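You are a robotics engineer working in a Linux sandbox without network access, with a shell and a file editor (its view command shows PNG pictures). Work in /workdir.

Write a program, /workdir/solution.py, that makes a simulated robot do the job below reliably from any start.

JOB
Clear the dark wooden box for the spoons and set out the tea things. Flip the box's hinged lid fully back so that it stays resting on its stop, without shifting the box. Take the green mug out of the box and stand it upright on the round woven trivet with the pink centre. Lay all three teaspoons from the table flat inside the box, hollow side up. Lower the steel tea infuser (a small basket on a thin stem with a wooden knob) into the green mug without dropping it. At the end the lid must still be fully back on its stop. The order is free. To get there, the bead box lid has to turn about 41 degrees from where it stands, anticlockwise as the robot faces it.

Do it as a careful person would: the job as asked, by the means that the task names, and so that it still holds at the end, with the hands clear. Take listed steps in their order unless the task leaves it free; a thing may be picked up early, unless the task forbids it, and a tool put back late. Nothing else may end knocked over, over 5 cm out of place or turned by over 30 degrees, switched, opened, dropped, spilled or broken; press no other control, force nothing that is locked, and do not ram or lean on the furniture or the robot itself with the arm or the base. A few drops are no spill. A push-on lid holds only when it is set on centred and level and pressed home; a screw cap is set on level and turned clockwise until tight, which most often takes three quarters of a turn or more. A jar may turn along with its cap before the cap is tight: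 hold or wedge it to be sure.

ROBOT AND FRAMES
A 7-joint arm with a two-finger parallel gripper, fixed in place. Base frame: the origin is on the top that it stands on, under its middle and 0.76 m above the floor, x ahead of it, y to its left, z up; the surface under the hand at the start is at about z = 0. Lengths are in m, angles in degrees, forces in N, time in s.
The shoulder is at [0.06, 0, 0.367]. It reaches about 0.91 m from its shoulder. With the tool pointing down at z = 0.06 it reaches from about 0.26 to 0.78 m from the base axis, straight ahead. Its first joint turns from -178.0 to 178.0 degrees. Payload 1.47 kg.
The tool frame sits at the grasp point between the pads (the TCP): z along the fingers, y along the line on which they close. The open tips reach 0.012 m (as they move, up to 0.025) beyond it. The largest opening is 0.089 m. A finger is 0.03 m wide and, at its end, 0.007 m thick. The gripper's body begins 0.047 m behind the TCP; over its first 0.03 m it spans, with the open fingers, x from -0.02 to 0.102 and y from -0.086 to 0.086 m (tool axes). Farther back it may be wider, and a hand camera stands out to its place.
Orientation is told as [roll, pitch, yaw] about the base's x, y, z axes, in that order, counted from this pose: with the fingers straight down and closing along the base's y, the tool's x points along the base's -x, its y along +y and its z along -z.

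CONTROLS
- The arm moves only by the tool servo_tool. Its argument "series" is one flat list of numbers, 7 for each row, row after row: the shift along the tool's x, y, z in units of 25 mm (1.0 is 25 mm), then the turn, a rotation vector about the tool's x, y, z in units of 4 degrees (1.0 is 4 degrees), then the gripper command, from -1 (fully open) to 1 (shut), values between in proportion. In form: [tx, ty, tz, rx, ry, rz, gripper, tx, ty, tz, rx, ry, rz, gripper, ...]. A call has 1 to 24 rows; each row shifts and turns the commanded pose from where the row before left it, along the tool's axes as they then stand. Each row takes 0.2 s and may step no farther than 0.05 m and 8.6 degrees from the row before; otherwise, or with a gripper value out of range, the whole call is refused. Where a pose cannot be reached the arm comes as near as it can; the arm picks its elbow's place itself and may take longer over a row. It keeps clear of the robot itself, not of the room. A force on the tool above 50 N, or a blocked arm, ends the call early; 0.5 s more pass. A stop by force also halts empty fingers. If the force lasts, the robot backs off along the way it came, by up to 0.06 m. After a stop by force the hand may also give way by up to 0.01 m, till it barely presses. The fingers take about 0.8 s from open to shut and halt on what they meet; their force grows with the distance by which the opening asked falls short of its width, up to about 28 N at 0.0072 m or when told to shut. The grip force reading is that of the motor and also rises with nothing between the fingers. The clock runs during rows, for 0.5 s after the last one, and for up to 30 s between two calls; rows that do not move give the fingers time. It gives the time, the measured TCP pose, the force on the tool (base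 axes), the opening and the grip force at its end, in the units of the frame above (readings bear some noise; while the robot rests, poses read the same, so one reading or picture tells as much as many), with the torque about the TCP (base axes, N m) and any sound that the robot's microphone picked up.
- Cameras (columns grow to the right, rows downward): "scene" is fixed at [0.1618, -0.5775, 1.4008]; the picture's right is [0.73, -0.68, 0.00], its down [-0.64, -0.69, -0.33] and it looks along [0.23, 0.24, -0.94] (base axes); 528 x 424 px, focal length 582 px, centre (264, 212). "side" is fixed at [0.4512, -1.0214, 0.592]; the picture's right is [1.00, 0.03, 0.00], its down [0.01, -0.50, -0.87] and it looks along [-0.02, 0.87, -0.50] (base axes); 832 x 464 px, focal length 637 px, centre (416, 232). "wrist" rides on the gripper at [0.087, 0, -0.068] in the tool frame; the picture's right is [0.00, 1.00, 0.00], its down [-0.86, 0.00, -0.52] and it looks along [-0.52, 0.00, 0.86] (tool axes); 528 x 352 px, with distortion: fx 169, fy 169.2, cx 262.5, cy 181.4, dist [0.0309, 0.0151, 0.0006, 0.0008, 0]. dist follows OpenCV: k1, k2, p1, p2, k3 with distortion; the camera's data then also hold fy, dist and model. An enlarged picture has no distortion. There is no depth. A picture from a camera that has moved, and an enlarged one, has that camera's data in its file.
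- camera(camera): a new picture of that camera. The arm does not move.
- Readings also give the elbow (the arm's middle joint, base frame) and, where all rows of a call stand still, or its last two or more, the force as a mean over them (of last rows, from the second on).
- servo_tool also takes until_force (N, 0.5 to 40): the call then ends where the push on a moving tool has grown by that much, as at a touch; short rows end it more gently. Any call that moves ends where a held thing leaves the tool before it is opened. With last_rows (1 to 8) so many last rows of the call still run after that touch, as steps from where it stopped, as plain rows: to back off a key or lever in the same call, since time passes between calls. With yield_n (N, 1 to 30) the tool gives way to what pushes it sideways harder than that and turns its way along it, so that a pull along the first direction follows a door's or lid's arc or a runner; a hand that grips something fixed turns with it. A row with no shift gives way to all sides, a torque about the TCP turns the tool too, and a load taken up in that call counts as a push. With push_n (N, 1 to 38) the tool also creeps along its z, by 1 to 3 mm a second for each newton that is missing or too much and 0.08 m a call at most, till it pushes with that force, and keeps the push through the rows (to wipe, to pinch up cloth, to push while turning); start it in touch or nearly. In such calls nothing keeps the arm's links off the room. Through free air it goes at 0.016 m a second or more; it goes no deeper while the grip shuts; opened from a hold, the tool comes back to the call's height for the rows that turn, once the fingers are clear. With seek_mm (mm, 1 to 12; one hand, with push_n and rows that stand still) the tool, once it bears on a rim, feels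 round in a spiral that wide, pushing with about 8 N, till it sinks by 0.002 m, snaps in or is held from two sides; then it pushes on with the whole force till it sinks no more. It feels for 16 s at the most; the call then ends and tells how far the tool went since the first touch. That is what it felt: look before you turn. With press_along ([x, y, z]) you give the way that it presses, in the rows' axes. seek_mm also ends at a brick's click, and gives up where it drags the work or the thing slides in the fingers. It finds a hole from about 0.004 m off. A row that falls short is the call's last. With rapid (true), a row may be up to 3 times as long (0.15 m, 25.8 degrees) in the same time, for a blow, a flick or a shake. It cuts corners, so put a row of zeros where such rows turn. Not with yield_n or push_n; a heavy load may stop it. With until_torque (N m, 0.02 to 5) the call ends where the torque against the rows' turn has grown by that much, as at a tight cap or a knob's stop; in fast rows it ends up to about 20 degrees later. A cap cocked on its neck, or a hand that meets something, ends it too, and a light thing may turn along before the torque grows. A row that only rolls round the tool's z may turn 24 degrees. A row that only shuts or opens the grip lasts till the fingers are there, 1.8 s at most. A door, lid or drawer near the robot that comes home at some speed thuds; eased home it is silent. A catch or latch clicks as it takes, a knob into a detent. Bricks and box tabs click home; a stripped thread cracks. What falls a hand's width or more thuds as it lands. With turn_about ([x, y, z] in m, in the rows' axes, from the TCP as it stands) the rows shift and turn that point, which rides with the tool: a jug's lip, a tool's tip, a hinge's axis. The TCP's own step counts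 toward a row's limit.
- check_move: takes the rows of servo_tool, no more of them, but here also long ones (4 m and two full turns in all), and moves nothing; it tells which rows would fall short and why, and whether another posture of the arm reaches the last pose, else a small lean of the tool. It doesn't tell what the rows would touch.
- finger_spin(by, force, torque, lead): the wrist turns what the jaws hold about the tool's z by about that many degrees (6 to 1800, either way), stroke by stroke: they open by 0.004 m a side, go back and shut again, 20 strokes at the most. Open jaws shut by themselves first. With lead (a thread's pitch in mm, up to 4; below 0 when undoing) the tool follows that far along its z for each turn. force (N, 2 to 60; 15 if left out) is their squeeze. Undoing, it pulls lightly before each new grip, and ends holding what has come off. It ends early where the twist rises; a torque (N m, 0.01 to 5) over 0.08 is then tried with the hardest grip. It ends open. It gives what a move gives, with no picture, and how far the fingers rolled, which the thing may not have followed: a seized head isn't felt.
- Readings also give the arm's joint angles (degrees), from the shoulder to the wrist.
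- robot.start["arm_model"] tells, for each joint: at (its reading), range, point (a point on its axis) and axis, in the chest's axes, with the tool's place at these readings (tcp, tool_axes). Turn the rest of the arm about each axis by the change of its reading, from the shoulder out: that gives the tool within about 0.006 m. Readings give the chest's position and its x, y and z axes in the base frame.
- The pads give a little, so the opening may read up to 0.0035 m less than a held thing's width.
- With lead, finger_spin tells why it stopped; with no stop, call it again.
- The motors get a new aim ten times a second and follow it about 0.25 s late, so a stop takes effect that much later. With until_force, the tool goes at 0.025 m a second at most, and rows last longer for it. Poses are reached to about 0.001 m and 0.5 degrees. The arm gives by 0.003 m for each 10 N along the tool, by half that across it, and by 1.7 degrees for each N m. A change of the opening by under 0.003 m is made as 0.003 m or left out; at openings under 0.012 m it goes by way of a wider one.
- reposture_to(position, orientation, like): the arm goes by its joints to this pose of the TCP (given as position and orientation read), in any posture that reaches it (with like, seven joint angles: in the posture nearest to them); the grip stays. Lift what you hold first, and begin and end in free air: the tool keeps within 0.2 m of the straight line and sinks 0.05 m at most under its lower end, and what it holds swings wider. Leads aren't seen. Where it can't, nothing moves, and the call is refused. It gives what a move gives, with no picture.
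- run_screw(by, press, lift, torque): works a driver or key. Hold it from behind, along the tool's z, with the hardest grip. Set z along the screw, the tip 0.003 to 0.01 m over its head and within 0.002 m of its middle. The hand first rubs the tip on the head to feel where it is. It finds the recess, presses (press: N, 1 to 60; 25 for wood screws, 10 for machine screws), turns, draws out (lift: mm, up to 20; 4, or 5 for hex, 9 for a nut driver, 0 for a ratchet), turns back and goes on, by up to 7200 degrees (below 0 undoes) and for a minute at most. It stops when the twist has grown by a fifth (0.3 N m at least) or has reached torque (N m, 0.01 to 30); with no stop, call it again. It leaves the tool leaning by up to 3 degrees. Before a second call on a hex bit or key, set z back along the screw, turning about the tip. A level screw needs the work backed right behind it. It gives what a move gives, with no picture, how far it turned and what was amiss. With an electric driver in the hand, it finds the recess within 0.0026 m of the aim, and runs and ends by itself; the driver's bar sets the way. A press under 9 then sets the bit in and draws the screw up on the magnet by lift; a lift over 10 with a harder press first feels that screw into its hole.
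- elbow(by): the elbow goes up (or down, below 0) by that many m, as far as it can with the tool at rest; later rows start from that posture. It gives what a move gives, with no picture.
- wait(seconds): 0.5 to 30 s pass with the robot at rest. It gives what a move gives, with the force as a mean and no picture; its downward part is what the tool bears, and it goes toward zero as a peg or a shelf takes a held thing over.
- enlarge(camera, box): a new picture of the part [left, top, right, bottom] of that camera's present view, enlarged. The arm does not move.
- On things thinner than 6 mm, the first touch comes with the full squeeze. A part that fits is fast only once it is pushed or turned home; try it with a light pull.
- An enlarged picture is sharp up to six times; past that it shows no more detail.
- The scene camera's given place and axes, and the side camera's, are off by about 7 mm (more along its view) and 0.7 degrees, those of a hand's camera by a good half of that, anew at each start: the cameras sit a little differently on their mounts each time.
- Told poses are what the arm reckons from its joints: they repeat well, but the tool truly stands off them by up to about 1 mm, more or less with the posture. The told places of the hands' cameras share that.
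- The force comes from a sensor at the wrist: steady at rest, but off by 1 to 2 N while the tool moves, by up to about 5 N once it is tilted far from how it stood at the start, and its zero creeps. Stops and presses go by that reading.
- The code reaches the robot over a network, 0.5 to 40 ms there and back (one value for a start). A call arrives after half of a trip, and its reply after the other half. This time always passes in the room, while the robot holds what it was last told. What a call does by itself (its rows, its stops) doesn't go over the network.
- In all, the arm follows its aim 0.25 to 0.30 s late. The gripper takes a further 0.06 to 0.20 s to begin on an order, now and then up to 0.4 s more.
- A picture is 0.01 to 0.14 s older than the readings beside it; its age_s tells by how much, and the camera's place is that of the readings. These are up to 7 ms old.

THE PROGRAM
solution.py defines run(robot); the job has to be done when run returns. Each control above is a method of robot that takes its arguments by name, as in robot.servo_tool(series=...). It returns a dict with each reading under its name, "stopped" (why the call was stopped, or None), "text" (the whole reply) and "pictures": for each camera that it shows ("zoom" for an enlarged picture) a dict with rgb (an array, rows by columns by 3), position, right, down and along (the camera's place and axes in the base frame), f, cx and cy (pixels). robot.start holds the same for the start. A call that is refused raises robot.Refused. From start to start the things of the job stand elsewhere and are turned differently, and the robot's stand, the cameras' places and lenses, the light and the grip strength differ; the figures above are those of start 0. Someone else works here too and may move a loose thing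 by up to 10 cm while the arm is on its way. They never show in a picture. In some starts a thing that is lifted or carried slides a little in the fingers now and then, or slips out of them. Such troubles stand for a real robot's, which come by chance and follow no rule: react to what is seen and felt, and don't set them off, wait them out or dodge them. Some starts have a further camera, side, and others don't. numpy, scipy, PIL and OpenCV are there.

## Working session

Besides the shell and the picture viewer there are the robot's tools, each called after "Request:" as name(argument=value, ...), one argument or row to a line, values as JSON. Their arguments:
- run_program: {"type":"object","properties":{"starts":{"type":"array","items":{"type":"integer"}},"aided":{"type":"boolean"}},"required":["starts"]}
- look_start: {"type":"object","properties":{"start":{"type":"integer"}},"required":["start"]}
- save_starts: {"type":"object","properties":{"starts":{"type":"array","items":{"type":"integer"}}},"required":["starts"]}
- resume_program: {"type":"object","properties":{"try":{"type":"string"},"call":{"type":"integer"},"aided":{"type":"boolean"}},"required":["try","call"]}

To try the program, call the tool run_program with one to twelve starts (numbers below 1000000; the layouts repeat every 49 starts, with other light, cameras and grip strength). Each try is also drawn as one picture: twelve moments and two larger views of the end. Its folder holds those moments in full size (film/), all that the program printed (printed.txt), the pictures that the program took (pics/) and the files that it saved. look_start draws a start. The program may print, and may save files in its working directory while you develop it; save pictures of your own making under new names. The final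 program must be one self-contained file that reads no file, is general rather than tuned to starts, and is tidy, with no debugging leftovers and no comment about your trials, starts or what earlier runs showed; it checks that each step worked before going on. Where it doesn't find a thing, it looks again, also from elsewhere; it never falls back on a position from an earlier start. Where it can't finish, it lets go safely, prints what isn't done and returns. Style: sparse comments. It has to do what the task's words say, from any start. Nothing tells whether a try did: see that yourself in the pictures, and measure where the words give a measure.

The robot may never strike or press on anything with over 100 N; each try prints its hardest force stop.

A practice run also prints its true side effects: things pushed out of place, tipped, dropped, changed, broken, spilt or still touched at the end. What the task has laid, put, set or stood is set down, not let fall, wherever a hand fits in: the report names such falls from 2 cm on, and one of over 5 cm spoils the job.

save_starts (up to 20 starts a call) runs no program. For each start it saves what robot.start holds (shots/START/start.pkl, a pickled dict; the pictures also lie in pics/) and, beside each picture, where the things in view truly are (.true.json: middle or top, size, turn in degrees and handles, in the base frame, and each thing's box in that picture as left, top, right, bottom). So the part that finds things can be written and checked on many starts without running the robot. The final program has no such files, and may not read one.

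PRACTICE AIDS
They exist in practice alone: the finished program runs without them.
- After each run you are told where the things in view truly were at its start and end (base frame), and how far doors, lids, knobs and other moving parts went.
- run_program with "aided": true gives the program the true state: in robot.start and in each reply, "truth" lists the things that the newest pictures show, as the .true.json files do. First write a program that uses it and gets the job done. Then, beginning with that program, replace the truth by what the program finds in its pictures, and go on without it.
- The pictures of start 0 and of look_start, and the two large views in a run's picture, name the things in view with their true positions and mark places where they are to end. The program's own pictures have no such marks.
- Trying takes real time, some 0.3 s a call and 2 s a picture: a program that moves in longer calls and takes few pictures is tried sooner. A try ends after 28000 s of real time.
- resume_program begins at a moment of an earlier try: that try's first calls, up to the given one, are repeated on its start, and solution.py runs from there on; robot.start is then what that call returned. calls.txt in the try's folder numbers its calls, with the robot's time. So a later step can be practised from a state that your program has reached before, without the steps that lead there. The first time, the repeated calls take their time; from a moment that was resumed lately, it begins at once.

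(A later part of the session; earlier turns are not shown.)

```bash
cd /workdir && cat src/d_job.py
```

```text
# ---------------------------------------------------------------- the job

TABLE = (0.4, -0.1), 0.65
BASE = [cylinder((0, 0), 0.1, 0, 0.3), block([-0.14, -0.14, 0.07], [0.14, 0.2, 0.1])]
SURVEY = [np.array([0.36, b, LOOK_HEIGHT, 0, 0, 0]) for b in (50, 22, -6, -34, -62)] + \
         [np.array([0.58, b, 0.36, 0, 20, 0]) for b in (-55, -30, -5, 20, 45)]
SPOON_HOVER, KNOB_HOVER, MUG_HOVER = 0.08, 0.07, 0.08
Grasp = namedtuple('Grasp', 'pose gap')


def skin(solids):
    return np.concatenate([s.skin() for s in solids])


def handle_grasp(spoon, z, along, heading, tilt, roll, gap, spare):
    """The tool pose with the spoon's handle between the pads and the fingertips spare above z."""
    R = aim(heading, tilt, roll)
    handle = placed(spoon, [[along, 0, z + 0.011]])[0, 0]
    lowest = (hand_points(gap) @ R[2]).min()
    return handle + R[:, 2] * (z + spare - lowest - handle[2]) / R[2, 2], R


class Job:
    def __init__(self, robot):
        self.arm = Arm(robot)
        self.box, self.lid = None, LID_AJAR
        self.mug, self.mug_foot = None, BOX_FLOOR
        self.infuser, self.infuser_foot = None, 0.0
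        self.trivet = self.room = None
        self.loose, self.laid = [], []

    # ---- what stands where

    def solids(self, without=(), lid=None):
        groups = {'base': BASE, 'laid': [s for spoon in self.laid for s in spoon_solids(spoon, BOX_FLOOR)],
                  'loose': [s for spoon in self.loose for s in spoon_solids(spoon)]}
        if self.box is not None:
            groups['walls'] = [s.moved(self.box) for s in wall_solids()]
            groups['lid'] = [lid_solid(self.lid if lid is None else lid).moved(self.box)]
        if self.mug is not None:
            groups['mug'] = mug_solids(self.mug, self.mug_foot)
        if self.infuser is not None:
            groups['infuser'] = infuser_solids(self.infuser, self.infuser_foot)
        return [s for name, group in groups.items() if name not in without for s in group]

    def tall(self, *without):
        return self.solids(('base', 'laid', 'loose') + without)

    def in_box(self, place):
        return bool(np.all(np.abs(local(self.box, at(place, 0))[:2]) < BOX_HALF))

    def along_box(self):
        """The heading along the box that points away from the robot."""
        return min((self.box[2], self.box[2] + 180), key=lambda h: abs(wrap(h - bearing(self.box))))

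    def room_at(self, points):
        """How far points are from anything but bare table."""
        return sample(self.room, (points[..., :2] - TABLE[0] + TABLE[1]) / 0.002)

    def lid_is_open(self):
        return self.lid > LID_STOP - 3

    def mug_is_set(self):
        return self.mug_foot == TRIVET_TOP and apart(self.mug, self.trivet) < 0.03

    def infuser_is_in(self):
        return self.infuser_foot > 0

    # ---- getting about

    def travel(self, pose, without=()):
        """Take the lowest short way to the pose that keeps the hand and its load clear."""
        arm, points = self.arm, self.arm.points()
        a, b = station(arm.pose), station(pose)
        hang = -min((points @ R[2]).min() for R in (arm.R, pose[1]))
        ways = [[]]
        if self.box is not None:
            for x in (-0.21, 0.21):
                front, side, back = (station((p, pose[1]))[:2] for p in placed(self.box, [[x, y, 0] for y in (-0.16, -0.01, 0.2)])[0])
                ways += [[front], [side], [back], [side, back], [back, side]]
        routes = []
        for height, way, part in itertools.product((0.07, 0.135, 0.225, 0.28), ways, (0.5, 0, 1)):
            z = max(hang + height, min(a[2], b[2]))
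            stops = [np.r_[a[:2], max(z, a[2]), a[3:]]] + [np.r_[w, z, a[3:] + part * (b - a)[3:]] for w in way]
            stops = np.array([a] + stops + [np.r_[b[:2], max(z, b[2]), b[3:]], b])
            track = np.array([polar(*s[:3]) for u, v in zip(stops[1:-2], stops[2:-1]) for s in np.linspace(u, v, 8)])
            cost = np.linalg.norm(np.diff(track, axis=0), axis=1).sum() + 4 * z + 0.05 * len(way)
            if stops[:, 0].max() <= max(a[0], b[0], 0.7) and (way or part == 0.5):
                routes.append((cost + (z < hang + 0.13 and self.crosses_clutter(track)), stops))
        solids = self.solids(without)
        ends = clearance([arm.pose, pose], points, solids)
        for _, stops in sorted(routes, key=lambda r: r[0]):
            poses = sweep(stops, 0.03) or [pose]
            gone = np.array([[np.linalg.norm(p - end) for end in (arm.p, pose[0])] for p, _ in poses])
            if np.all(clearance(poses, points, solids) > np.minimum((ends + 0.1 * gone).min(1), 0.016) - 0.003):
                arm.follow(sweep(stops, 0.04 if arm.load is None else 0.03))
                return
        raise Setback('there is no clear way')

    def crosses_clutter(self, track):
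        if self.room is None:
            return True
        known = [(track[0], 0.08), (track[-1], 0.14), (self.box, 0.17)] + [(spoon, 0.1) for spoon in self.loose]
        return any(room < 0.03 and all(apart(p, c) > r for c, r in known) for p, room in zip(track, self.room_at(track)))

    def fly(self, pose):
        """Move the empty hand to a high pose."""
        arm = self.arm
        if arm.p[2] < LOOK_HEIGHT - 0.01:
            s = station(arm.pose)
            self.travel(pose_at(np.r_[np.clip(s[0], 0.27, 0.66), s[1], LOOK_HEIGHT, s[3], np.clip(s[4], 0, 20), 0]))
        arm.opening = FULL_GAP
        if arm.gap < FULL_GAP - 0.003:
            arm.grip(FULL_GAP)
        try:
            arm.jump(pose)
        except arm.robot.Refused:
            self.travel(pose)
        arm.line(pose)

    # ---- looking

    def survey(self, shift=0):
        views = []
        for s in SURVEY:
            self.fly(pose_at(s + [0, shift, 0, 0, 0, 0]))
            views.append(self.arm.look())
        return views

    def views_of(self, point, radius, without=()):
        """Pictures of a place from one viewpoint after another, and then of the whole table."""
        ring, options = point + arc(radius / 3, radius / 3, 0), []
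        for k, shift in enumerate([(0, 0), (0, 0.1), (0, -0.1), (-0.13, 0), (0, 0.18), (0, -0.18)]):
            spot = point + turn('z', bearing(point)) @ [*shift, 0]
            reach = apart(spot, SHOULDER)
            pose = pose_at([np.clip(reach, 0.27, 0.62), bearing(spot), LOOK_HEIGHT, 0, 20 * (reach > 0.66), 0])
            eye = pose[0] + pose[1] @ self.arm.eye
            hidden = np.any([s.hides(ring, eye) for s in self.tall(*without)] + [np.zeros(len(ring))], 0).mean()
            options.append((hidden + 0.03 * k, pose))
        for _, pose in sorted(options, key=lambda o: o[0])[:4]:
            self.fly(pose)
            yield self.arm.look(point, radius), point, radius - 0.04
        for view in self.survey(10):
            yield view, view.on_plane(np.array([0.5, 0.42]) * view.rgb.shape[1::-1], 0), 0.38

    def take_stock(self):
        views = []
        for shift in (0, 14, -14):
            views += self.survey(shift)
            seeds = green_spots(views, plane(*TABLE, 0.004, 0.06))
            box, score = max((find_box(views, seed, LID_AJAR) for seed in seeds), key=lambda f: f[1], default=(None, 0))
            if score > 0.27:
                break
        else:
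            raise Setback('the box was not found')
        self.box = box
        middle = station((at(box, 0), aim(0)))
        for side in (100, -100):
            self.fly(pose_at([0.38, middle[1] + side / 10, LOOK_HEIGHT, side, 0, 0]))
            views.append(self.arm.look())
        self.arm.mount = calibrate(views, plane(*TABLE, 0.0015, 0))
        self.box, _ = fit_box(views, box, LID_AJAR)
        self.room = cv2.distanceTransform(bare_table(views, plane(*TABLE, 0.002, 0)), cv2.DIST_L2, 5) * 0.002
        self.mug = find_mug(views, self.box, 0.06, BOX_FLOOR, self.tall())[0]
        middles = [(v, v.on_plane(np.array([0.5, 0.42]) * v.rgb.shape[1::-1], 0), 0.38) for v in views]
        self.loose = [p for p, score in separate(sum((find_spoons(*m) for m in middles), []))[:3] if score > 0.66]
        infusers = distinct(sum((find_infusers(*m) for m in middles), []), 0.03)
        trivets = find_trivet(views, plane(*TABLE, 0.004, TRIVET_TOP))
        self.infuser = infusers[0][0] if infusers and infusers[0][1] > 0.7 else None
        self.trivet = trivets[0][0] if trivets and trivets[0][1] > 0.3 else None

    def see_box(self, view, span=0.008):
        """Bring the box's place up to date from this picture; False if it isn't there."""
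        others = self.tall('walls', 'lid')
        pose, score = fit_box([view], self.box, self.lid, others)
        if score < 0.27:
            pose, score = find_box([view], self.box, self.lid, (0.11, 0.11), self.box[2] + np.arange(-40, 41, 4))
        if score > 0.27:
            self.box = pose
        return score > 0.27

    def look_in_box(self):
        for x, y, off in ((-0.05, -0.05, 0), (0, -0.04, -90), (-0.1, -0.1, 30), (0, -0.12, 0)):
            ahead = np.cos(np.radians(self.along_box() - self.box[2]))
            p = placed(self.box, [[x * ahead, y, LOOK_HEIGHT]])[0, 0]
            self.fly((p, aim(self.along_box() + off * ahead)))
            view = self.arm.look(at(self.box, 0.08), 0.18)
            self.lid = fit_lid([view], self.box, np.arange(0, 105, 1.0))
            if self.see_box(view):
                self.lid = fit_lid([view], self.box, np.arange(0, 105, 0.5))
                return view
        raise Setback('the box was not seen')

    def see_mug(self, view, near, span):
        for foot in sorted((BOX_FLOOR, TRIVET_TOP, 0.0), key=lambda f: f != self.mug_foot):
            pose, score, green = find_mug([view], near, span, foot, self.tall('mug', 'infuser'))
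            on_trivet = self.trivet is not None and apart(pose, self.trivet) < 0.08
            if score > 0.27 and foot == (BOX_FLOOR if self.in_box(pose) else TRIVET_TOP if on_trivet else 0):
                if green < 0.2:
                    pose[2] = self.mug[2]
                self.mug, self.mug_foot = pose, foot
                return True
        return False

    def find_mug(self):
        if self.in_box(self.mug) and self.see_mug(self.look_in_box(), self.box, 0.07):
            return
        for view, near, span in self.views_of(at(self.mug, 0.1), 0.16, ('mug', 'infuser')):
            spots = [near] + green_spots([view], plane(near, span + 0.04, 0.004, 0.07))
            if any(self.see_mug(view, spot, 0.06) for spot in spots):
                return
        raise Setback('the mug was not found standing')

    def see_trivet(self, view, near, span):
        found = find_trivet([view], plane(near, span, 0.003, TRIVET_TOP))
        if found and found[0][1] > 0.3:
            if self.arm.load is None:
                self.trivet = trivet_middle(view, found[0][0])
            elif apart(self.trivet, found[0][0]) > 0.016:
                self.trivet = found[0][0]
            return True
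        return False

    def find_trivet(self):
        near = self.box if self.trivet is None else self.trivet
        if not any(self.see_trivet(*shown) for shown in self.views_of(at(near, TRIVET_TOP), 0.18)):
            raise Setback('the trivet was not found')

    def find_infuser(self):
        near = self.box if self.infuser is None else self.infuser
        for shown in self.views_of(at(near, 0.06), 0.16, ('infuser',)):
            found = find_infusers(*shown)
            if found and found[0][1] > 0.7:
                self.infuser, self.infuser_foot = found[0][0], 0.0
                return
        raise Setback('the infuser was not found standing')

    def find_spoon(self, near):
        """Look for the loose spoon nearest to near, and take it off the list of obstacles."""
        self.loose = [s for s in self.loose if apart(s, near) > 0.02]
        for view, middle, span in self.views_of(at(near, 0.008), 0.18):
            found = [p for p, score in find_spoons(view, middle, span) if score > 0.64 and not self.in_box(p)]
            self.loose = [s for s in self.loose if all(apart(s, p) > 0.03 for p in found)]
            found.sort(key=lambda p: apart(p, near))
            self.loose += found[1:]
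            if found:
                return found[0]
        raise Setback('no loose spoon was found')

    def count_spoons(self):
        view = self.look_in_box()
        found = find_spoons(view, self.box, 0.06, BOX_FLOOR)
        score = spoon_score(view, BOX_FLOOR)
        found += [polish(score, *search(score, spoon, (0.012, 0.006, 6), (9, 7, 7))[:1], (0.002, 0.002, 2)) for spoon in self.laid]
        self.laid = [p for p, score in separate(found) if score > 0.58 and self.in_box(p)][:3]

    # ---- taking and setting down

    def pick(self, grasp, hover, still_there, widths, solids, without=()):
        """Come above the grasp, make sure of the thing, close on it and lift it."""
        arm = self.arm
        if abs(arm.gap - grasp.gap) > 0.003:
            arm.grip(grasp.gap)
        self.travel(backed(grasp.pose, hover), without)
        if not still_there():
            raise Setback('the thing is no longer where it was')
        touched = arm.line(backed(grasp.pose, 0.006), 0.005, touch=4) or arm.line(grasp.pose, 0.002, touch=4)
        if touched and np.linalg.norm(arm.p - grasp.pose[0]) > 0.004:
            raise Setback('the hand met something on its way down')
        arm.grip(0.0)
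        if not widths[0] < arm.gap < widths[1]:
            arm.grip(grasp.gap)
            raise Setback('the grip missed')
        arm.load = (skin(solids) - arm.p) @ arm.R

    def set_down(self, pose, gap, force, early=0.012):
        """Lower the load until it bears, open to gap, and tell how far above the aim that was."""
        arm = self.arm
        down = (pose[0] - arm.p) / np.linalg.norm(pose[0] - arm.p)
        touched = arm.line((pose[0] - down * 0.01, pose[1]), 0.005, force) or \
            arm.line((pose[0] + down * 0.008, pose[1]), 0.0012, force)
        if not touched or arm.p[2] - pose[0][2] > early:
            raise Setback('the load did not come to rest where it should')
        arm.load = None
        arm.grip(gap)

    def free_spots(self, model, yaws, near, without):
        """Poses on bare table for a thing with these points, the roomiest first."""
        spots = [polar(r, b, 0)[:2] for r in np.arange(0.34, 0.6, 0.02) for b in np.arange(-75, 60, 3)]
        poses = np.array([[*spot, bearing(spot) + yaw] for spot in spots for yaw in yaws])
        points = placed(poses, model)
        room = self.room_at(points).min(1)
        poses, points, room = poses[room > 0.012], points[room > 0.012], room[room > 0.012]
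        away = np.min([s.distance(points).min(1) for s in self.solids(without, LID_STOP)], 0)
        worth = np.minimum(room, 0.04) + np.minimum(away, 0.11) - 0.04 * np.linalg.norm(poses[:, :2] - near[:2], axis=1)
        return [poses[k] for k in np.argsort(-worth)[:60] if away[k] > 0.02 and not self.in_box(poses[k])]

    def recover(self):
        """After a setback, lay down whatever is held and draw the hand back."""
        arm = self.arm
        if arm.load is not None:
            arm.line((arm.p + 0.03 * UP, arm.R))
            cloud = arm.load @ arm.R.T
            for spot in self.free_spots(cloud[::7] * [1, 1, 0], [0], arm.p, ()):
                pose = at(spot, -cloud[:, 2].min()), turn('z', spot[2]) @ arm.R
                if abs(station(pose)[3]) < 160 and approach_clearance(pose, 0.07, arm.points(), self.solids()) > 0.01:
                    self.travel((pose[0] + 0.06 * UP, pose[1]))
                    self.set_down(pose, min(arm.gap + 0.02, FULL_GAP), 3, 0.03)
                    break
            else:
                raise Setback('there is no room to set the load down')
        elif arm.gap < 0.004:
            arm.grip(0.014)
        if arm.p[2] < 0.2:
            arm.line(backed(arm.pose, 0.06))

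    # ---- the lid

    def open_lid(self):
        arm = self.arm
        self.look_in_box()
        heading = self.along_box()
        ahead = np.cos(np.radians(heading - self.box[2]))

        def astride(angle, radius):
            point = HINGE + lid_axes(angle) @ [-0.05 * ahead, -radius, LID_THICK / 2]
            return placed(self.box, [point])[0, 0], aim(heading, 0, (90 - angle) * ahead)
        arm.grip(0.026)
        self.travel(astride(self.lid, LID_LENGTH + 0.06))
        before = self.box
        if not self.see_box(arm.look(at(self.box, 0.07), 0.2)) or apart(before, self.box) > 0.005:
            raise Setback('the box is no longer where it was')
        self.box = before
        if arm.line(astride(self.lid, LID_LENGTH + 0.002), 0.005, touch=3):
            raise Setback('the hand met the lid')
        swing = LID_STOP - self.lid
        arm.follow([astride(self.lid + swing * t, LID_LENGTH + 0.002) for t in eased(np.radians(swing) * LID_LENGTH, swing, 0.007)])
        self.lid = LID_STOP
        arm.line(astride(LID_STOP, LID_LENGTH + 0.08))
        self.look_in_box()
        if not self.lid_is_open():
            raise Setback('the lid did not stay back')

    # ---- the mug

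    def move_mug(self):
        arm = self.arm
        self.find_trivet()
        self.find_mug()
        mug, foot = self.mug, self.mug_foot
        solids = self.solids(('mug',)) + mug_solids(mug, foot)[1:]
        poses = [(at(mug, foot + 0.076), aim(bearing(mug) + off)) for off in range(-120, 121, 5)]
        pose = max(poses, key=lambda g: min(approach_clearance(g, MUG_HOVER, hand_points(FULL_GAP), solids), 0.015)
                   - 2e-5 * abs(station(g)[3]))
        if approach_clearance(pose, MUG_HOVER, hand_points(FULL_GAP), solids) < 0.002:
            raise Setback('there is no room to take the mug')

        def still_there():
            return self.see_mug(arm.look(at(mug, foot + 0.08), 0.09), mug, 0.02) and apart(self.mug, mug) < 0.004
        self.pick(Grasp(pose, FULL_GAP), MUG_HOVER, still_there, (0.07, 0.083), mug_solids(mug, foot))
        arm.line((pose[0] + (0.07 - foot) * UP, pose[1]))
        for _ in range(3):
            before = self.trivet
            self.travel((at(before, pose[0][2] - foot + 0.07) - pose[1][:, 0] * 0.05, pose[1]), ('mug',))
            if self.see_trivet(arm.look(at(before, TRIVET_TOP), 0.15), before, 0.13) and apart(before, self.trivet) < 0.02:
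                break
        rest = at(self.trivet, pose[0][2] - foot + TRIVET_TOP), pose[1]
        self.travel(backed(rest, 0.07 - TRIVET_TOP), ('mug',))
        self.set_down(rest, FULL_GAP, 2.5, 0.03)
        self.mug, self.mug_foot = np.array([*self.trivet[:2], mug[2]]), TRIVET_TOP
        arm.line(backed(arm.pose, MUG_HOVER))
        self.find_mug()

    # ---- the spoons

    def spoon_grasps(self, spoon, solids):
        """Ways to take the spoon that keep the hand clear, the plainest first."""
        options = itertools.product((0, 180), (0, -10, 10, -20, 20), (0, 8, -8, 15, -15, 20, -20, 25, -25, 30, -30),
                                    (-0.008, -0.024, 0.004), (0.03, 0.018))

        def cost(flip, tilt, roll, along, gap):
            off = abs(wrap(spoon[2] + flip - bearing(spoon)))
            return off / 15 + 999 * (off > 160) + abs(tilt) + 1.5 * abs(roll) + 400 * abs(along + 0.008) + 5 * (gap < 0.03)
        for flip, tilt, roll, along, gap in sorted((o for o in options if cost(*o) < 70), key=lambda o: cost(*o)):
            pose = handle_grasp(spoon, 0, along, spoon[2] + flip, tilt, roll, gap, 0.001 if abs(roll) > 10 else 0.003)
            if approach_clearance(pose, SPOON_HOVER, hand_points(gap), solids) > 0.005:
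                yield Grasp(pose, gap), (flip, tilt, roll, along)

    def spoon_slot(self, flip, tilt, along):
        """Where in the box the next spoon goes, and the tool's pose there."""
        heading = self.along_box()
        ahead = np.cos(np.radians(heading - self.box[2]))
        bowl_way = np.cos(np.radians(heading + flip - self.box[2]))
        box, laid = self.solids(('laid', 'loose')), [s for spoon in self.laid for s in spoon_solids(spoon, BOX_FLOOR)]
        options = []
        for rank, (y, roll, shift) in enumerate([(-0.03, -8, 0.016), (0.02, 8, 0.016), (-0.005, 0, -0.016)]):
            for dx, dy in itertools.product((0, -shift, -2 * shift), (0, 0.003, -0.003)):
                spoon = np.array([*placed(self.box, [[(shift + dx) * bowl_way, y + dy, 0]])[0, 0, :2], heading + flip])
                pose = handle_grasp(spoon, BOX_FLOOR, along, heading, tilt, roll * ahead, 0.014, 0.002)
                if approach_clearance(pose, SPOON_HOVER, hand_points(0.014), box) < 0.005:
                    continue
                points = np.concatenate([skin(spoon_solids(spoon, BOX_FLOOR)), pose[0] + hand_points(0.014) @ pose[1].T])
                gap = min([s.distance(points).min() for s in laid] + [0.0])
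                options.append((rank + 50 * abs(dx) + 150 * abs(dy) - 1500 * gap, spoon, pose))
        return min(options, key=lambda o: o[0])[1:] if options else None

    def move_spoon(self, near, to_box=True):
        """Take a spoon to the box, or to open table if the hand must lean too far for the box."""
        arm = self.arm
        spoon = self.find_spoon(near)
        try:
            options = itertools.islice(self.spoon_grasps(spoon, self.solids()), 60)
            grasp, (flip, tilt, roll, along) = next(
                ((g, how) for g, how in options if arm.reaches([backed(g.pose, SPOON_HOVER), g.pose])), (None, [0] * 4))
            if grasp is None:
                raise Setback('there is no way to take the spoon')

            def still_there():
                score = spoon_score(arm.look(at(spoon, 0.008), 0.1), 0.0)
                now, fit = polish(score, spoon, (0.005, 0.005, 4))
                return fit > 0.4 and abs(local(spoon, at(now, 0))[1]) < 0.005
            self.pick(grasp, SPOON_HOVER, still_there, (0.003, 0.012), spoon_solids(spoon))
            arm.line(backed(grasp.pose, SPOON_HOVER))
            if to_box and abs(roll) < 10 and self.spoon_slot(flip, tilt, along):
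                self.lay_in_box(flip, tilt, along)
            else:
                self.park_spoon(spoon, grasp)
        except Setback:
            self.loose.append(np.array([*(spoon if arm.p[2] > 0.2 else arm.p)[:2], spoon[2]]))
            raise

    def lay_in_box(self, flip, tilt, along):
        arm = self.arm
        for _ in range(3):
            before = self.box
            self.travel(backed(self.spoon_slot(flip, tilt, along)[1], SPOON_HOVER))
            if not self.see_box(arm.look(at(self.box, 0.04), 0.2)):
                raise Setback('the box was not seen')
            if apart(before, self.box) < 0.004:
                self.box = before
                break
        spoon, pose = self.spoon_slot(flip, tilt, along)
        arm.line(backed(pose, SPOON_HOVER - 0.005))
        self.set_down(pose, 0.014, 2.5)
        arm.line(backed(pose, SPOON_HOVER), 0.012)
        self.laid.append(spoon)
        self.count_spoons()

    def park_spoon(self, spoon, grasp):
        arm = self.arm
        hold = local(spoon, grasp.pose[0]), turn('z', -spoon[2]) @ grasp.pose[1]
        yaws = wrap(spoon[2] - bearing(spoon)) + np.array([0, 30, -30, 60, -60, 90, -90])
        for spot in self.free_spots(np.concatenate(spoon_outline(0, 0))[::3], yaws, spoon, ()):
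            pose = placed(spot, [hold[0]])[0, 0], turn('z', spot[2]) @ hold[1]
            if abs(station(pose)[3]) < 120 and approach_clearance(pose, SPOON_HOVER, hand_points(0.018), self.solids()) > 0.012:
                self.travel(backed(pose, SPOON_HOVER))
                self.set_down(pose, 0.018, 2.5)
                arm.line(backed(pose, SPOON_HOVER))
                self.loose.append(spot)
                return
        raise Setback('there is no room to lay the spoon aside')

    def lay_spoon(self):
        def crowding(spoon):
            return -min([apart(spoon, s) for s in self.loose if s is not spoon] + [0.1]) + 0.01 * apart(spoon, self.box)
        self.move_spoon(min(self.loose, key=crowding) if self.loose else self.box)

    def spoon_behind_lid(self):
        for spoon in self.loose:
            costs = []
            for lid in (self.lid, LID_STOP):
                _, (_, tilt, roll, _) = next(self.spoon_grasps(spoon, self.solids(('loose', 'base'), lid)), (None, [99] * 4))
                costs.append(abs(tilt) + abs(roll))
            if costs[1] > max(costs[0], 9):
                return spoon
        return None

    # ---- the infuser

    def knob_grasps(self, solids, spare):
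        knob, reach = at(self.infuser, KNOB_HEIGHT), apart(self.infuser, SHOULDER)
        least = np.clip((reach - 0.67) * 260, 0, 45)
        options = itertools.product((0, 20, -20, 40, -40, 65, -65, 90, -90), (least, least + 8, least + 20))
        for off, tilt in sorted(options, key=lambda o: abs(o[0]) / 5 + o[1]):
            R = aim(bearing(knob) + off, tilt)
            pose = knob - R[:, 2] * 0.01, R
            if (least == 0 or abs(off) <= 40) and approach_clearance(pose, KNOB_HOVER, hand_points(0.045), solids) > spare:
                yield Grasp(pose, 0.045)

    def infuser_behind_lid(self):
        return self.infuser is not None and next(self.knob_grasps(self.solids(('infuser',), LID_STOP), 0.015), None) is None

    def take_infuser(self):
        """Lift the infuser by its knob; gives the hold as the tool's pose over the basket's foot."""
        arm = self.arm
        self.find_infuser()
        place = self.infuser
        grasp = next((g for g in self.knob_grasps(self.solids(('infuser',)), 0.008)
                      if arm.reaches([backed(g.pose, KNOB_HOVER), g.pose])), None)
        if grasp is None:
            raise Setback('there is no way to take the infuser')

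        def still_there():
            now, fit = polish(infuser_score(arm.look(at(place, 0.07), 0.08), place), place, (0.005, 0.005, 0))
            return fit > 0.4 and apart(now, place) < 0.006
        self.pick(grasp, KNOB_HOVER, still_there, (0.01, 0.021), infuser_solids(place))
        hold = arm.p - at(place, 0), arm.R
        arm.line((arm.p + 0.02 * UP, arm.R))
        return hold

    def over(self, place, foot, hold, spin):
        return at(place, foot) + turn('z', spin) @ hold[0], turn('z', spin) @ hold[1]

    def park_infuser(self):
        arm = self.arm
        hold = self.take_infuser()
        solids = self.solids(('infuser',))
        for spot in self.free_spots(arc(0.02, 0.02, 0.01, count=9), [0], self.infuser, ('infuser',)):
            pose = self.over(spot, 0, hold, bearing(spot) - bearing(self.infuser))
            if approach_clearance(pose, KNOB_HOVER, hand_points(0.045), solids) > 0.02:
                self.travel((pose[0] + 0.03 * UP, pose[1]), ('infuser',))
                self.infuser = spot
                self.set_down(pose, 0.045, 2)
                arm.line(backed(arm.pose, KNOB_HOVER))
                return self.find_infuser()
        raise Setback('there is no room to set the infuser aside')

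    def lower_infuser(self):
        arm = self.arm
        self.find_mug()
        hold = self.take_infuser()
        # A leaning hand comes in sideways, since straight ahead its wrist would pass through full stretch.
        _, _, _, off, tilt, _ = station(arm.pose)
        spin = bearing(self.mug) - bearing(self.infuser) + (np.copysign(60, off - 1) - off) * (tilt > 10)
        above = self.mug_foot + MUG_HEIGHT + 0.025
        for _ in range(3):
            before = self.mug
            self.travel(self.over(before, above, hold, spin), ('infuser',))
            if not self.see_mug(arm.look(at(before, above - 0.03), 0.16), before, 0.11):
                raise Setback('the mug was not seen')
            if apart(before, self.mug) < 0.004:
                break
        arm.line(self.over(self.mug, above - 0.005, hold, spin))
        self.set_down(self.over(self.mug, self.mug_foot + 0.006, hold, spin), 0.045, 2, 0.03)
        self.infuser, self.infuser_foot = self.mug, self.mug_foot + 0.006
        arm.line(backed(arm.pose, KNOB_HOVER))

    # ---- the whole

    def steps(self):
        """What is left to do and can be done now, in order."""
        if not self.lid_is_open():
            if self.infuser_behind_lid():
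                yield 'set the infuser clear of the lid', self.park_infuser
            spoon = self.spoon_behind_lid()
            if spoon is not None:
                yield 'lay a spoon clear of the lid', lambda: self.move_spoon(spoon, to_box=False)
            yield 'open the lid', self.open_lid
            return
        if not self.mug_is_set():
            yield 'stand the mug on the trivet', self.move_mug
        if len(self.laid) < 3 and not self.in_box(self.mug):
            yield f'lay spoon {len(self.laid) + 1} in the box', self.lay_spoon
        if self.mug_is_set() and not self.infuser_is_in():
            yield 'lower the infuser into the mug', self.lower_infuser

    def work(self):
        self.take_stock()
        if self.infuser is None:
            self.find_infuser()
        tries = Counter()
        while True:
            name, step = next(((n, s) for n, s in self.steps() if tries[n] < 6), (None, None))
            if step is None:
                break
            tries[name] += 1
            try:
                step()
            except Setback as trouble:
                print(f'{name}: {trouble}')
                self.recover()
        self.count_spoons()


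def run(robot):
    job = Job(robot)
    job.work()
    print('left to do:', [name for name, _ in job.steps()])
```

```bash
cd /workdir && cat src/b_vision.py; cat src/z_debug.py; cat mk.sh lg.sh lv.sh; cat rv.py
```

```text
# ---------------------------------------------------------------- pictures

def blur(image, sigma):
    return cv2.GaussianBlur(image, (0, 0), sigma)


def sample(image, pixels):
    flat = pixels.reshape(-1, pixels.shape[-2], 2).astype(np.float32)
    rows = [cv2.remap(image, flat[i:i + 30000], None, cv2.INTER_LINEAR) for i in range(0, len(flat), 30000)]
    return np.concatenate(rows).reshape(pixels.shape[:-1] + image.shape[2:])


def plane(centre, half, step, z):
    t = np.arange(-round(half / step), round(half / step) + 1) * step
    x, y = np.meshgrid(centre[0] + t, centre[1] + t)
    return np.dstack([x, y, np.full_like(x, z)])


class View:
    """An undistorted picture, its camera, and the colour and edge maps that the finders use."""

    def __init__(self, picture, mount, in_the_way=()):
        self.rgb = np.asarray(picture['rgb'], np.float32)
        self.f, self.centre = picture['f'], np.array([picture['cx'], picture['cy']]) - 0.5
        self.told = np.array(picture['position'], float), np.array([picture[k] for k in ('right', 'down', 'along')], float)
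        self.correct(mount)
        self.free = np.ones(self.rgb.shape[:2], np.float32)
        for corners in in_the_way:
            hull = cv2.convexHull(np.clip(self.pixels(corners), -3000, 3000).astype(np.int32))
            cv2.fillConvexPoly(self.free, hull, 0)
        self.free = cv2.erode(self.free, np.ones((7, 7)), borderValue=0)

        log = np.log(blur(self.rgb, 0.7) + 12)
        r, g, b = np.moveaxis(log, 2, 0)
        self.light = log.mean(2)
        self.red = np.clip(r - g, 0.0, 0.45)
        self.green = np.clip((np.minimum(g - r, g - b - 0.08) - 0.04) / 0.12, 0, 1) * self.free
        self.pink = np.clip(np.minimum(r - g - 0.35, b - g + 0.08) / 0.15, 0, 1) * self.free
        gx, gy = (3 * d - 2 * d.mean(2, keepdims=True) for d in (cv2.Sobel(log, -1, 1, 0) / 8, cv2.Sobel(log, -1, 0, 1) / 8))
        energy = (gx * gx + gy * gy).mean(2) + 1e-8
        scale = energy + np.sqrt(energy * (blur(energy, 6) + 0.012 ** 2))
        # Edge directions as doubled angles, so that light-to-dark and dark-to-light count alike.
        self.edges = np.dstack([(gx * gx - gy * gy).mean(2), (2 * gx * gy).mean(2)]) * (self.free / scale)[..., None]

    def correct(self, mount):
        """Shift and turn the told camera by mount, in its own axes."""
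        eye, axes = self.told
        self.eye, self.axes = eye + mount[:3] @ axes, Rot.from_rotvec(mount[3:]).as_matrix() @ axes

    def pixels(self, points):
        q = (points - self.eye) @ self.axes.T
        return np.where(q[..., 2:] > 0.01, self.centre + self.f * q[..., :2] / np.maximum(q[..., 2:], 0.01), -99.0)

    def on_plane(self, pixels, z):
        rays = np.insert((pixels - self.centre) / self.f, 2, 1.0, axis=-1) @ self.axes
        return self.eye + rays * (z - self.eye[2]) / rays[..., 2:]

    def read(self, image, points):
        return sample(image, self.pixels(points))

    def sees(self, points, solids=()):
        """Which points lie in the picture, not too slantwise and not behind anything."""
        ray = self.eye - points
        seen = (self.read(self.free, points) > 0.99) & (ray[..., 2] > 0.55 * np.linalg.norm(ray, axis=-1))
        for solid in solids:
            seen &= ~solid.hides(points, self.eye)
        return seen

    def edge_fit(self, poses, model, edges=None):
        """How well an edge runs along each of the model's pieces (M, 2, 3) at each pose: (N, M), -1 to 1."""
        a, b = self.pixels(placed(poses, model[:, 0])), self.pixels(placed(poses, model[:, 1]))
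        e = sample(self.edges if edges is None else edges, (a + b) / 2)
        dx, dy = np.moveaxis(b - a, -1, 0)
        return (e[..., 0] * (dy * dy - dx * dx) - 2 * e[..., 1] * dx * dy) / (dx * dx + dy * dy + 1e-9)


def search(score, start, span, count):
    """The best pose on a grid about start, and its score."""
    axes = [a + np.linspace(-s, s, n if s else 1) for a, s, n in zip(start, span, count)]
    poses = np.stack(np.meshgrid(*axes), -1).reshape(-1, len(axes))
    scores = score(poses)
    return poses[np.argmax(scores)], float(scores.max())


def polish(score, pose, span, rounds=3):
    for k in range(rounds):
        pose, best = search(score, pose, np.array(span) / 2.2 ** k, [5] * len(span))
    return pose, best


def peaks(heat, grid, floor, most, size=11):
    tops = np.argwhere((heat == maximum_filter(heat, size)) & (heat > floor))
    return [grid[i, j] for i, j in sorted(tops, key=lambda t: -heat[tuple(t)])[:most]]


def mosaic(views, name, grid):
    """One of the views' maps, laid on a grid of points and averaged over the views that see them."""
    seen = [v.sees(grid) for v in views]
    total = sum(v.read(getattr(v, name), grid) * s for v, s in zip(views, seen))
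    return (total / np.maximum(sum(seen), 1)).astype(np.float32)


def distinct(found, gap):
    kept = []
    for pose, score in sorted(found, key=lambda f: -f[1]):
        if all(apart(pose, other) > gap for other, _ in kept):
            kept.append((pose, score))
    return kept


def table_grain(view, grid):
    """The fine pattern of the table as this view shows it, and where it shows wood at all."""
    rgb = view.read(view.rgb, grid)
    r, g, b = np.moveaxis(blur(rgb, 2), 2, 0)
    light = np.log(rgb.mean(2) + 10)
    grain = blur(light, 0.8) - blur(light, 5)
    return grain / np.sqrt(blur(grain * grain, 6) + 0.02 ** 2), view.sees(grid) & (r > 1.1 * g) & (g > 0.98 * b) & (r < 2.2 * g)


def calibrate(views, grid):
    """The correction of the hand camera's mount that makes the views agree about the table's grain."""
    step = grid[0, 1, 0] - grid[0, 0, 0]
    flat = []
    for view in views:
        grain, wood = table_grain(view, grid)
        flat.append((view, np.clip(128 + 50 * grain, 0, 255).astype(np.uint8), cv2.erode(wood.astype(np.uint8), np.ones((15, 15)))))
    matches = []
    for (u, image_u, wood_u), (v, image_v, wood_v) in itertools.combinations(flat, 2):
        p = cv2.goodFeaturesToTrack(image_u, 80, 0.05, 12, mask=wood_u & wood_v, blockSize=9)
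        if p is None:
            continue
        q, found, miss = cv2.calcOpticalFlowPyrLK(image_u, image_v, p, None, winSize=(21, 21), maxLevel=2)
        keep = ((found > 0) & (miss < 18) & (np.linalg.norm(q - p, axis=2) * step < 0.025)).ravel()
        if keep.sum() >= 4:
            p, q = (grid[0, 0] + np.insert(c[keep, 0] * step, 2, 0.0, axis=1) for c in (p, q))
            matches.append((u, u.pixels(p), v, v.pixels(q)))

    def misfit(mount):
        for view in views:
            view.correct(mount)
        gaps = [(u.on_plane(p, 0) - v.on_plane(q, 0))[:, :2].ravel() for u, p, v, q in matches]
        return np.concatenate(gaps + [mount * np.repeat([0.1, 0.05], 3)])

    mount = np.zeros(6)
    for scale in (0.003, 0.001, 0.0005):
        mount = least_squares(misfit, mount, loss='cauchy', f_scale=scale, x_scale=0.003).x
    misfit(mount)
    return mount


def bare_table(views, grid):
    """Where the views show the same wood grain at the table's height, so that nothing lies there."""
    flat = [(*table_grain(view, grid), view.sees(grid)) for view in views]
    alike, pairs = np.zeros((2, *grid.shape[:2]))
    for (a, wood_a, seen_a), (b, wood_b, seen_b) in itertools.combinations(flat, 2):
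        if (seen_a & seen_b).any():
            alike += (wood_a & wood_b) * blur(a * b, 4) / np.sqrt(blur(a * a, 4) * blur(b * b, 4) + 1e-6)
            pairs += seen_a & seen_b
    return cv2.medianBlur((alike > 0.4 * pairs + 0.01).astype(np.uint8), 7)


# ---------------------------------------------------------------- finding things

def visible(view, pose, model, solids):
    return model[view.sees(placed(pose, model.mean(1))[0], solids)]


def model_score(views, pose, model, solids, soften=0):
    """A function that scores poses near pose by those edges of the model that can be seen."""
    parts = [(v, visible(v, pose, model, solids), blur(v.edges, soften) if soften else v.edges) for v in views]
    parts = [part for part in parts if len(part[1])]
    count = max(sum(len(m) for _, m, _ in parts), len(model) / 4)
    return lambda poses: sum((v.edge_fit(poses, m, e).sum(1) for v, m, e in parts), np.zeros(len(poses))) / count


def box_edges():
    x, y = BOX_HALF - BOX_WALL
    inner = [[x, y, BOX_RIM], [x, -y, BOX_RIM], [-x, -y, BOX_RIM], [-x, y, BOX_RIM]]
    outer = block([*-BOX_HALF, 0], [*BOX_HALF, BOX_RIM]).edges()
    return np.concatenate([outer] + [straight(inner[i - 1], inner[i]) for i in range(4)])


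def box_score(views, pose, lid, others=(), soften=0):
    solids = [s.moved(pose) for s in wall_solids() + [lid_solid(lid), block([*-BOX_HALF, 0], [*BOX_HALF, BOX_FLOOR])]]
    return model_score(views, pose, np.concatenate([box_edges(), lid_solid(lid).edges()]), solids + list(others), soften)


def fit_lid(views, pose, angles):
    def score(angle):
        solids = [s.moved(pose) for s in wall_solids() + [lid_solid(angle)]]
        return model_score(views, pose, lid_solid(angle).edges(), solids)(pose[None])[0]
    return max(angles, key=score)


def fit_box(views, pose, lid, others=(), span=(0.008, 0.008, 3)):
    count = [int(s / unit) + 3 for s, unit in zip(span, (0.002, 0.002, 1))]
    pose, _ = search(box_score(views, pose, lid, others, 2), pose, span, count)
    return polish(box_score(views, pose, lid, others), pose, (0.003, 0.003, 1.5))


def find_box(views, near, lid, span=(0.06, 0.03), yaws=range(0, 360, 4)):
    """The box whose middle is within span, in its own axes, of near."""
    views = sorted(views, key=lambda v: apart(v.eye, near) + (not v.sees(at(near, 0.05)[None])[0]))[:4]
    shifts = np.mgrid[-span[0]:span[0]:0.007, -span[1]:span[1]:0.007, 0:1].reshape(3, -1).T
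    found = []
    for yaw in yaws:
        start = np.array([near[0], near[1], yaw])
        poses = start + shifts @ turn('z', yaw).T
        scores = box_score(views, start, lid, soften=3)(poses)
        found.append((poses[scores.argmax()], scores.max()))
    return max((fit_box(views, pose, lid) for pose, _ in sorted(found, key=lambda f: -f[1])[:5]), key=lambda f: f[1])


def green_spots(views, grid):
    return peaks(blur(mosaic(views, 'green', grid), 0.02 / (grid[0, 1, 0] - grid[0, 0, 0])), grid, 0.04, 4, 21)


def find_mug(views, near, span, foot, solids):
    """The upright green mug's place and the way its handle points."""
    top = foot + MUG_HEIGHT
    rim = np.concatenate([pieces(arc(r, r, top, count=33)) for r in (MUG_RADIUS, MUG_RADIUS - 0.004)])
    start = at(near, 0)
    pose, _ = search(model_score(views, start, rim, solids, 1.5), start, (span, span, 0), [int(span / 0.0015) + 1] * 3)
    pose, score = polish(model_score(views, pose, rim, solids), pose, (0.003, 0.003, 0))
    loop = np.array([[0.055, 0, 0.083], [0.066, 0, 0.078], [0.072, 0, 0.066], [0.072, 0, 0.054]]) + foot * UP
    body = solids + mug_solids(pose, foot)[:1]

    def handle(poses):
        points = placed(poses, loop)
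        seen = [v.sees(points, solids) & (body[-1].distance(v.on_plane(v.pixels(points), foot + 0.02)) > 0.003) for v in views]
        green = sum((v.read(v.green, points) * s).sum(1) for v, s in zip(views, seen)) / (sum(s.sum(1) for s in seen) + 1)
        return np.convolve(np.r_[green[-2:], green, green[:2]], np.ones(5) / 5, 'valid')
    pose, green = search(handle, pose, (0, 0, 178), (1, 1, 90))
    return pose, score, green


def find_trivet(views, grid):
    """Places with a pink ring about a pale nub and a broad pale weave round it, the best first."""
    step = grid[0, 1, 0] - grid[0, 0, 0]
    found = []
    for spot in peaks(blur(mosaic(views, 'pink', grid), 0.012 / step), grid, 0.08, 6):
        near = [v for v in views if v.sees(placed(at(spot, 0), arc(0.04, 0.04, TRIVET_TOP))[0]).all()]

        def score(poses):
            def ring(name, r):
                points = placed(poses, arc(r, r, TRIVET_TOP + 0.004))
                return np.mean([v.read(getattr(v, name), points) for v in near], 0)
            pink = (ring('pink', 0.013) + ring('pink', 0.019)) / 2
            weave = ring('red', 0.06).mean(1) + ring('pink', 0.045).mean(1)
            return pink.mean(1) - pink.std(1) - ring('pink', 0.003).mean(1) - np.maximum(weave - 0.2, 0)
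        if near:
            found.append(polish(score, at(spot, 0), (0.01, 0.01, 0)))
    return distinct(found, 0.05)


def trivet_middle(view, nub):
    """The middle of the pale weave's outline, where the trivet does not rock under a load."""
    grid = plane(nub, 0.13, 0.001, TRIVET_TOP)
    pale = blur(view.read(view.light, grid) - 3 * view.read(view.red, grid), 1)
    pale = cv2.morphologyEx(pale, cv2.MORPH_CLOSE, np.ones((9, 9)))

    def score(poses):
        def ring(r):
            return sample(pale, (placed(poses, arc(r, r, 0, count=60)) - grid[0, 0])[..., :2] / 0.001)
        return np.clip(ring(0.08) + ring(0.085) - ring(0.095) - ring(0.1), 0, 1).mean(1)
    return search(score, nub, (0.014, 0.014, 0), (15, 15, 1))[0]


def grey_spots(view, grid, most=12):
    """Small patches that are less red than the wood about them."""
    red, seen = view.read(view.red, grid), view.sees(grid).astype(np.float32)
    around, within = (blur(red * seen, s) / (blur(seen, s) + 1e-6) for s in (12, 4))
    return peaks((around - within) * (blur(seen, 4) > 0.8), grid, 0.015, most)


def spoon_outline(grow, z):
    """Four quarters of the bowl and two sides of the arched handle, grown outward."""
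    bowl = [arc(0.023 + grow, 0.0145 + grow, z + 0.008, side * a, side * (a + 75), 5, 0.047) for side in (1, -1) for a in (0, 75)]
    x = np.linspace(-0.066, 0.018, 11)
    width = np.maximum(np.interp(x, [-0.066, 0.018], [0.0047, 0.0022]) + grow, 0)
    height = z + np.interp(x, [-0.066, -0.01, 0.018], [0.003, 0.012, 0.013])
    return bowl + [np.stack([x, side * width, height], -1) for side in (1, -1)]


def spoon_score(view, z, soften=0):
    edges = blur(view.edges, soften) if soften else view.edges
    outline, inside, outside = (spoon_outline(grow, z) for grow in (0.0, -0.005, 0.005))
    ends = np.array([[x, y, z + 0.004] for x in (-0.066, -0.076) for y in (-0.002, 0.002)])
    steel = view.red - (0.12 * view.light if z else 0)
    hollow = np.concatenate([arc(0.016 * k, 0.01 * k, z + 0.005, count=9, x=0.047) for k in (0.4, 0.7, 1)])

    def score(poses):
        parts = []
        for line, a, b in zip(outline, inside, outside):
            greyer = view.read(steel, placed(poses, b)) - view.read(steel, placed(poses, a))
            parts.append(view.edge_fit(poses, pieces(line), edges).mean(1) + np.clip(greyer / 0.15, -1, 1).mean(1) / 2)
        glitter = np.minimum(view.read(view.light, placed(poses, hollow)).std(1) / 0.18, 1)
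        end = np.clip(view.read(steel, placed(poses, ends)) @ [-1, -1, 1, 1] / 0.3, -1, 1)
        return (0.55 * np.average(parts, 0, [1, 1, 1, 1, 2, 2]) + 0.35 * np.min(parts, 0) + 0.1 * end) * glitter
    return score


def separate(found):
    """The best of these spoons that do not lie in one another's place."""
    kept = []
    for pose, score in sorted(found, key=lambda f: -f[1]):
        axis = placed(pose, [[x, 0, 0] for x in np.linspace(-0.07, 0.07, 15)])[0]
        if all(np.mean([np.all(np.abs(local(other, p)[:2]) < (0.07, 0.011)) for p in axis]) < 0.3 for other, _ in kept):
            kept.append((pose, score))
    return kept


def find_spoons(view, near, span, z=0.0):
    """Spoons that lie wholly in this view at height z, as poses with the bowl along +x."""
    def from_bowl(poses):
        return np.column_stack([placed(poses, [[-0.047, 0, 0]])[:, 0, :2], poses[:, 2]])
    rough, fine = spoon_score(view, z, 1.5), spoon_score(view, z)
    found = []
    for spot in grey_spots(view, plane(near, span + 0.07, 0.002, z + 0.008)):
        pose, _ = search(lambda p: rough(from_bowl(p)), at(spot, 0), (0.006, 0.006, 178), (5, 5, 90))
        pose, score = polish(fine, from_bowl(pose[None])[0], (0.003, 0.003, 3))
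        if view.sees(placed(pose, np.concatenate(spoon_outline(0, z)))[0]).mean() > 0.85:
            found.append((pose, score))
    return separate(found)


def infuser_score(view, place, foot=0.0, soften=0):
    """Scores an upright infuser by its lid's rim and even grey, its stem and its knob."""
    edges = blur(view.edges, soften) if soften else view.edges
    ray = at(place, 0) - view.eye * [1, 1, 0]
    side = np.cross(UP, ray) / np.linalg.norm(ray)
    rim = pieces(arc(BASKET_RADIUS, BASKET_RADIUS, foot + BASKET_TOP))
    stem = [straight(s * side + (foot + 0.05) * UP, s * side + (foot + 0.12) * UP) for s in (0.0016, -0.0016)]
    knob = pieces(arc(KNOB_RADIUS, KNOB_RADIUS, foot + KNOB_HEIGHT, count=13))
    disc, around = (arc(r, r, foot + BASKET_TOP) for r in (0.015, 0.026))

    def score(poses):
        round_fit = view.edge_fit(poses, rim, edges).reshape(len(poses), 4, -1).mean(2)
        top_fit = view.edge_fit(poses, np.concatenate(stem + [knob]), edges).mean(1)
        red_in, red_out = (np.median(view.read(view.red, placed(poses, ring)), 1) for ring in (disc, around))
        return (round_fit.mean(1) + round_fit.min(1)) / 2 + top_fit / 2 + np.clip(red_out - 2 * red_in, -0.15, 0.15) * 2
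    return score


def find_infusers(view, near, span):
    found = []
    for spot in grey_spots(view, plane(near, span + 0.03, 0.002, BASKET_TOP)):
        pose, _ = search(infuser_score(view, spot, soften=1.5), at(spot, 0), (0.015, 0.015, 0), (11, 11, 1))
        found.append(polish(infuser_score(view, pose), pose, (0.003, 0.003, 0)))
    return distinct(found, 0.02)



# ======== development only
import pickle as _pk, time as _t, traceback as _tb
_log = open('log.txt', 'w', buffering=1)
_state = dict(clock=0.0, truth={}, n=0, pics=[])
def _f(x):
    if isinstance(x, np.ndarray): return str(np.round(x, 4).tolist()) if x.size < 8 else f'<{x.shape}>'
    if isinstance(x, (float, np.floating)): return f'{x:.3f}'
    if isinstance(x, (list, tuple)): return '[' + ' '.join(_f(y) for y in x[:5]) + ']'
    if isinstance(x, View): return f'V{x.n}'
    return str(x)[:60]
def _L(*a): print(f"{_state['clock']:6.1f} #{_state['n']}", *a, file=_log)
class _Robot:
    def __init__(s, r): s.r = r; s.start = r.start; s.Refused = r.Refused
    def __getattr__(s, k):
        def call(**a):
            t = _t.time(); _state['n'] += 1
            try: r = getattr(s.r, k)(**a)
            except s.Refused as e:
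                _L('  .', k, 'REFUSED', e); raise
            _state['clock'] = r.get('clock', _state['clock'])
            if 'position' in r:
                _L('  .', k, len(a.get('series', [])) // 7, a.get('until_force', ''), r['position'], r['orientation'], 'F', r['force'], r['wrist_torque'], 'gap', r['finger_gap'], 'q', r['joint angles'], r['stopped'] or '', r.get('sound', ''), r.get('sounds', ''), f'{_t.time() - t:.1f}s')
                extra = set(r) - {'position', 'orientation', 'force', 'wrist_torque', 'finger_gap', 'grasp_force', 'joint angles', 'elbow', 'clock', 'stopped', 'text', 'pictures', 'truth', 'chest position', 'chest axes', 'mean force'}; extra = {e for e in extra if not e.startswith(('joints allow', 'stopped in'))}
                if extra: _L('  . EXTRA', {e: r[e] for e in extra})
            elif k == 'check_move': _L('  .', k, r['text'][:150])
            if k == 'enlarge':
                _state['last'] = dict(pic=r['pictures']['zoom'], truth=r.get('truth'), call=_state['n'])
                for q in r.get('truth') or []:
                    if q['name'] in ('teaspoon', 'mug', 'filled tea infuser', 'round weaving', 'bead box', 'bead box lid'):
                        key = (q['name'], tuple(q.get('centre', q.get('top'))), q.get('yaw'), q.get('tilt'))
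                        if key not in _state['truth']:
                            _state['truth'][key] = 1; _L('  T', *key, q.get('now', ''), q.get('foot_top_z', ''))
            return r
        return call
_series = Arm.series
_take = Arm.take
_err = open('err.txt', 'w')
def series(s, poses):
    s._t = poses[-1]; s._n = len(poses); return _series(s, poses)
def take(s, r):
    o = _take(s, r)
    if getattr(s, '_t', None) is not None:
        print(_state['n'], s._n, int(bool(o)), *np.round((s.p - s._t[0]) * 1000, 2), *np.round(Rot.from_matrix(s.R @ s._t[1].T).as_rotvec(degrees=True), 2), file=_err, flush=True)
    s._t = None
    return o
Arm.series, Arm.take = series, take
_look = Arm.look
def look(s, *a, **k):
    v = _look(s, *a, **k); v.n = len(_state['pics'])
    _state['pics'].append(dict(_state['last'], p=s.p, R=s.R, gap=s.gap, mount=s.mount)); _L('  look', v.n)
    return v
Arm.look = look
def _wrap(holder, name, show=True):
    fn = holder[name] if isinstance(holder, dict) else getattr(holder, name)
    def w(*a, **k):
        if not isinstance(holder, dict): _L('>', name)
        r = fn(*a, **k)
        if r is not None: _L('  =', name, _f(r))
        return r
    if isinstance(holder, dict): holder[name] = w
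    else: setattr(holder, name, w)
for _n in ('find_spoons', 'find_infusers', 'find_trivet', 'find_mug', 'fit_box', 'fit_lid', 'calibrate'): _wrap(globals(), _n)
for _n in ('open_lid', 'move_mug', 'move_spoon', 'park_spoon', 'lay_in_box', 'park_infuser', 'lower_infuser', 'recover', 'pick', 'set_down'): _wrap(Job, _n)
_cs = Job.count_spoons
def cs(s):
    r = _cs(s); _L('  laid', [_f(np.r_[local(s.box, at(p, 0))[:2], wrap(p[2] - s.box[2])]) for p in s.laid]); return r
Job.count_spoons = cs
_si = Setback.__init__
def si(s, *a): _L('!!', *a); _si(s, *a)
Setback.__init__ = si
_run = run
def run(robot):
    t = _t.time()
    try: _run(_Robot(robot))
    except Exception:
        _L(_tb.format_exc()); print(_tb.format_exc()[-300:])
    _pk.dump(_state['pics'], open('pics.pkl', 'wb')); print(f"clock {_state['clock']} real {_t.time() - t:.0f} cpu {_t.process_time():.0f}")
cd /workdir && cat src/a_head.py src/b_vision.py src/c_arm.py src/d_job.py > lib.py
if [ "$1" = final ]; then cp lib.py solution.py; else cat lib.py src/z_debug.py > solution.py; fi
python -m py_compile solution.py
# usage: lg.sh run  (high-level log)
grep -v '  \. \|  look \|  T \|= fit_' runs/$1*/log.txt | cut -c1-${2:-170}
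# usage: lv.sh run from to  (calls)
awk -v a=$2 -v b=$3 '{n=substr($2,2)+0; if(n>=a&&n<=b)print}' runs/$1*/log.txt | grep -v EXTRA | sed 's/servo_tool/s/; s/, /,/g; s/the force on the tool changed.*/force/' | cut -c1-${4:-190}
import sys,glob,pickle
from lib import *
from mont import mont
def pics(run): return pickle.load(open(glob.glob(f'/workdir/runs/{run}*/pics.pkl')[0],'rb'))
def view(e): return View(e['pic'],e['mount'],[e['p']+s.corners()@e['R'].T for s in finger_solids(e['gap'])])
if __name__=='__main__':
    ims=[]
    for a in sys.argv[2:]:
        run,ks=a.split(':');P=pics(run)
        for k in ks.split(','):
            i=P[int(k)]['pic']['rgb'].copy(); cv2.putText(i,f'{run}:{k}',(5,16),0,.5,(255,255,0),1); ims.append(i)
    mont(ims,int(sys.argv[1]),'/workdir/v/m.png')
def draw(v,models,k=2,gam=1):
    i=cv2.resize((255*(v.rgb/255)**gam).astype(np.uint8),None,fx=k,fy=k,interpolation=cv2.INTER_CUBIC)
    for P,c in models:
        for a,b in (v.pixels(P)+.5)*k-.5: cv2.line(i,tuple(np.round(a*16).astype(int)),tuple(np.round((a+(b-a)*.6)*16).astype(int)),c,1,cv2.LINE_AA,4)
    return i
def put(pose,m): return placed(np.array(pose,float),m.reshape(-1,3))[0].reshape(-1,2,3)
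def spm(z): return np.concatenate([pieces(l) for l in spoon_outline(0,z)])
```

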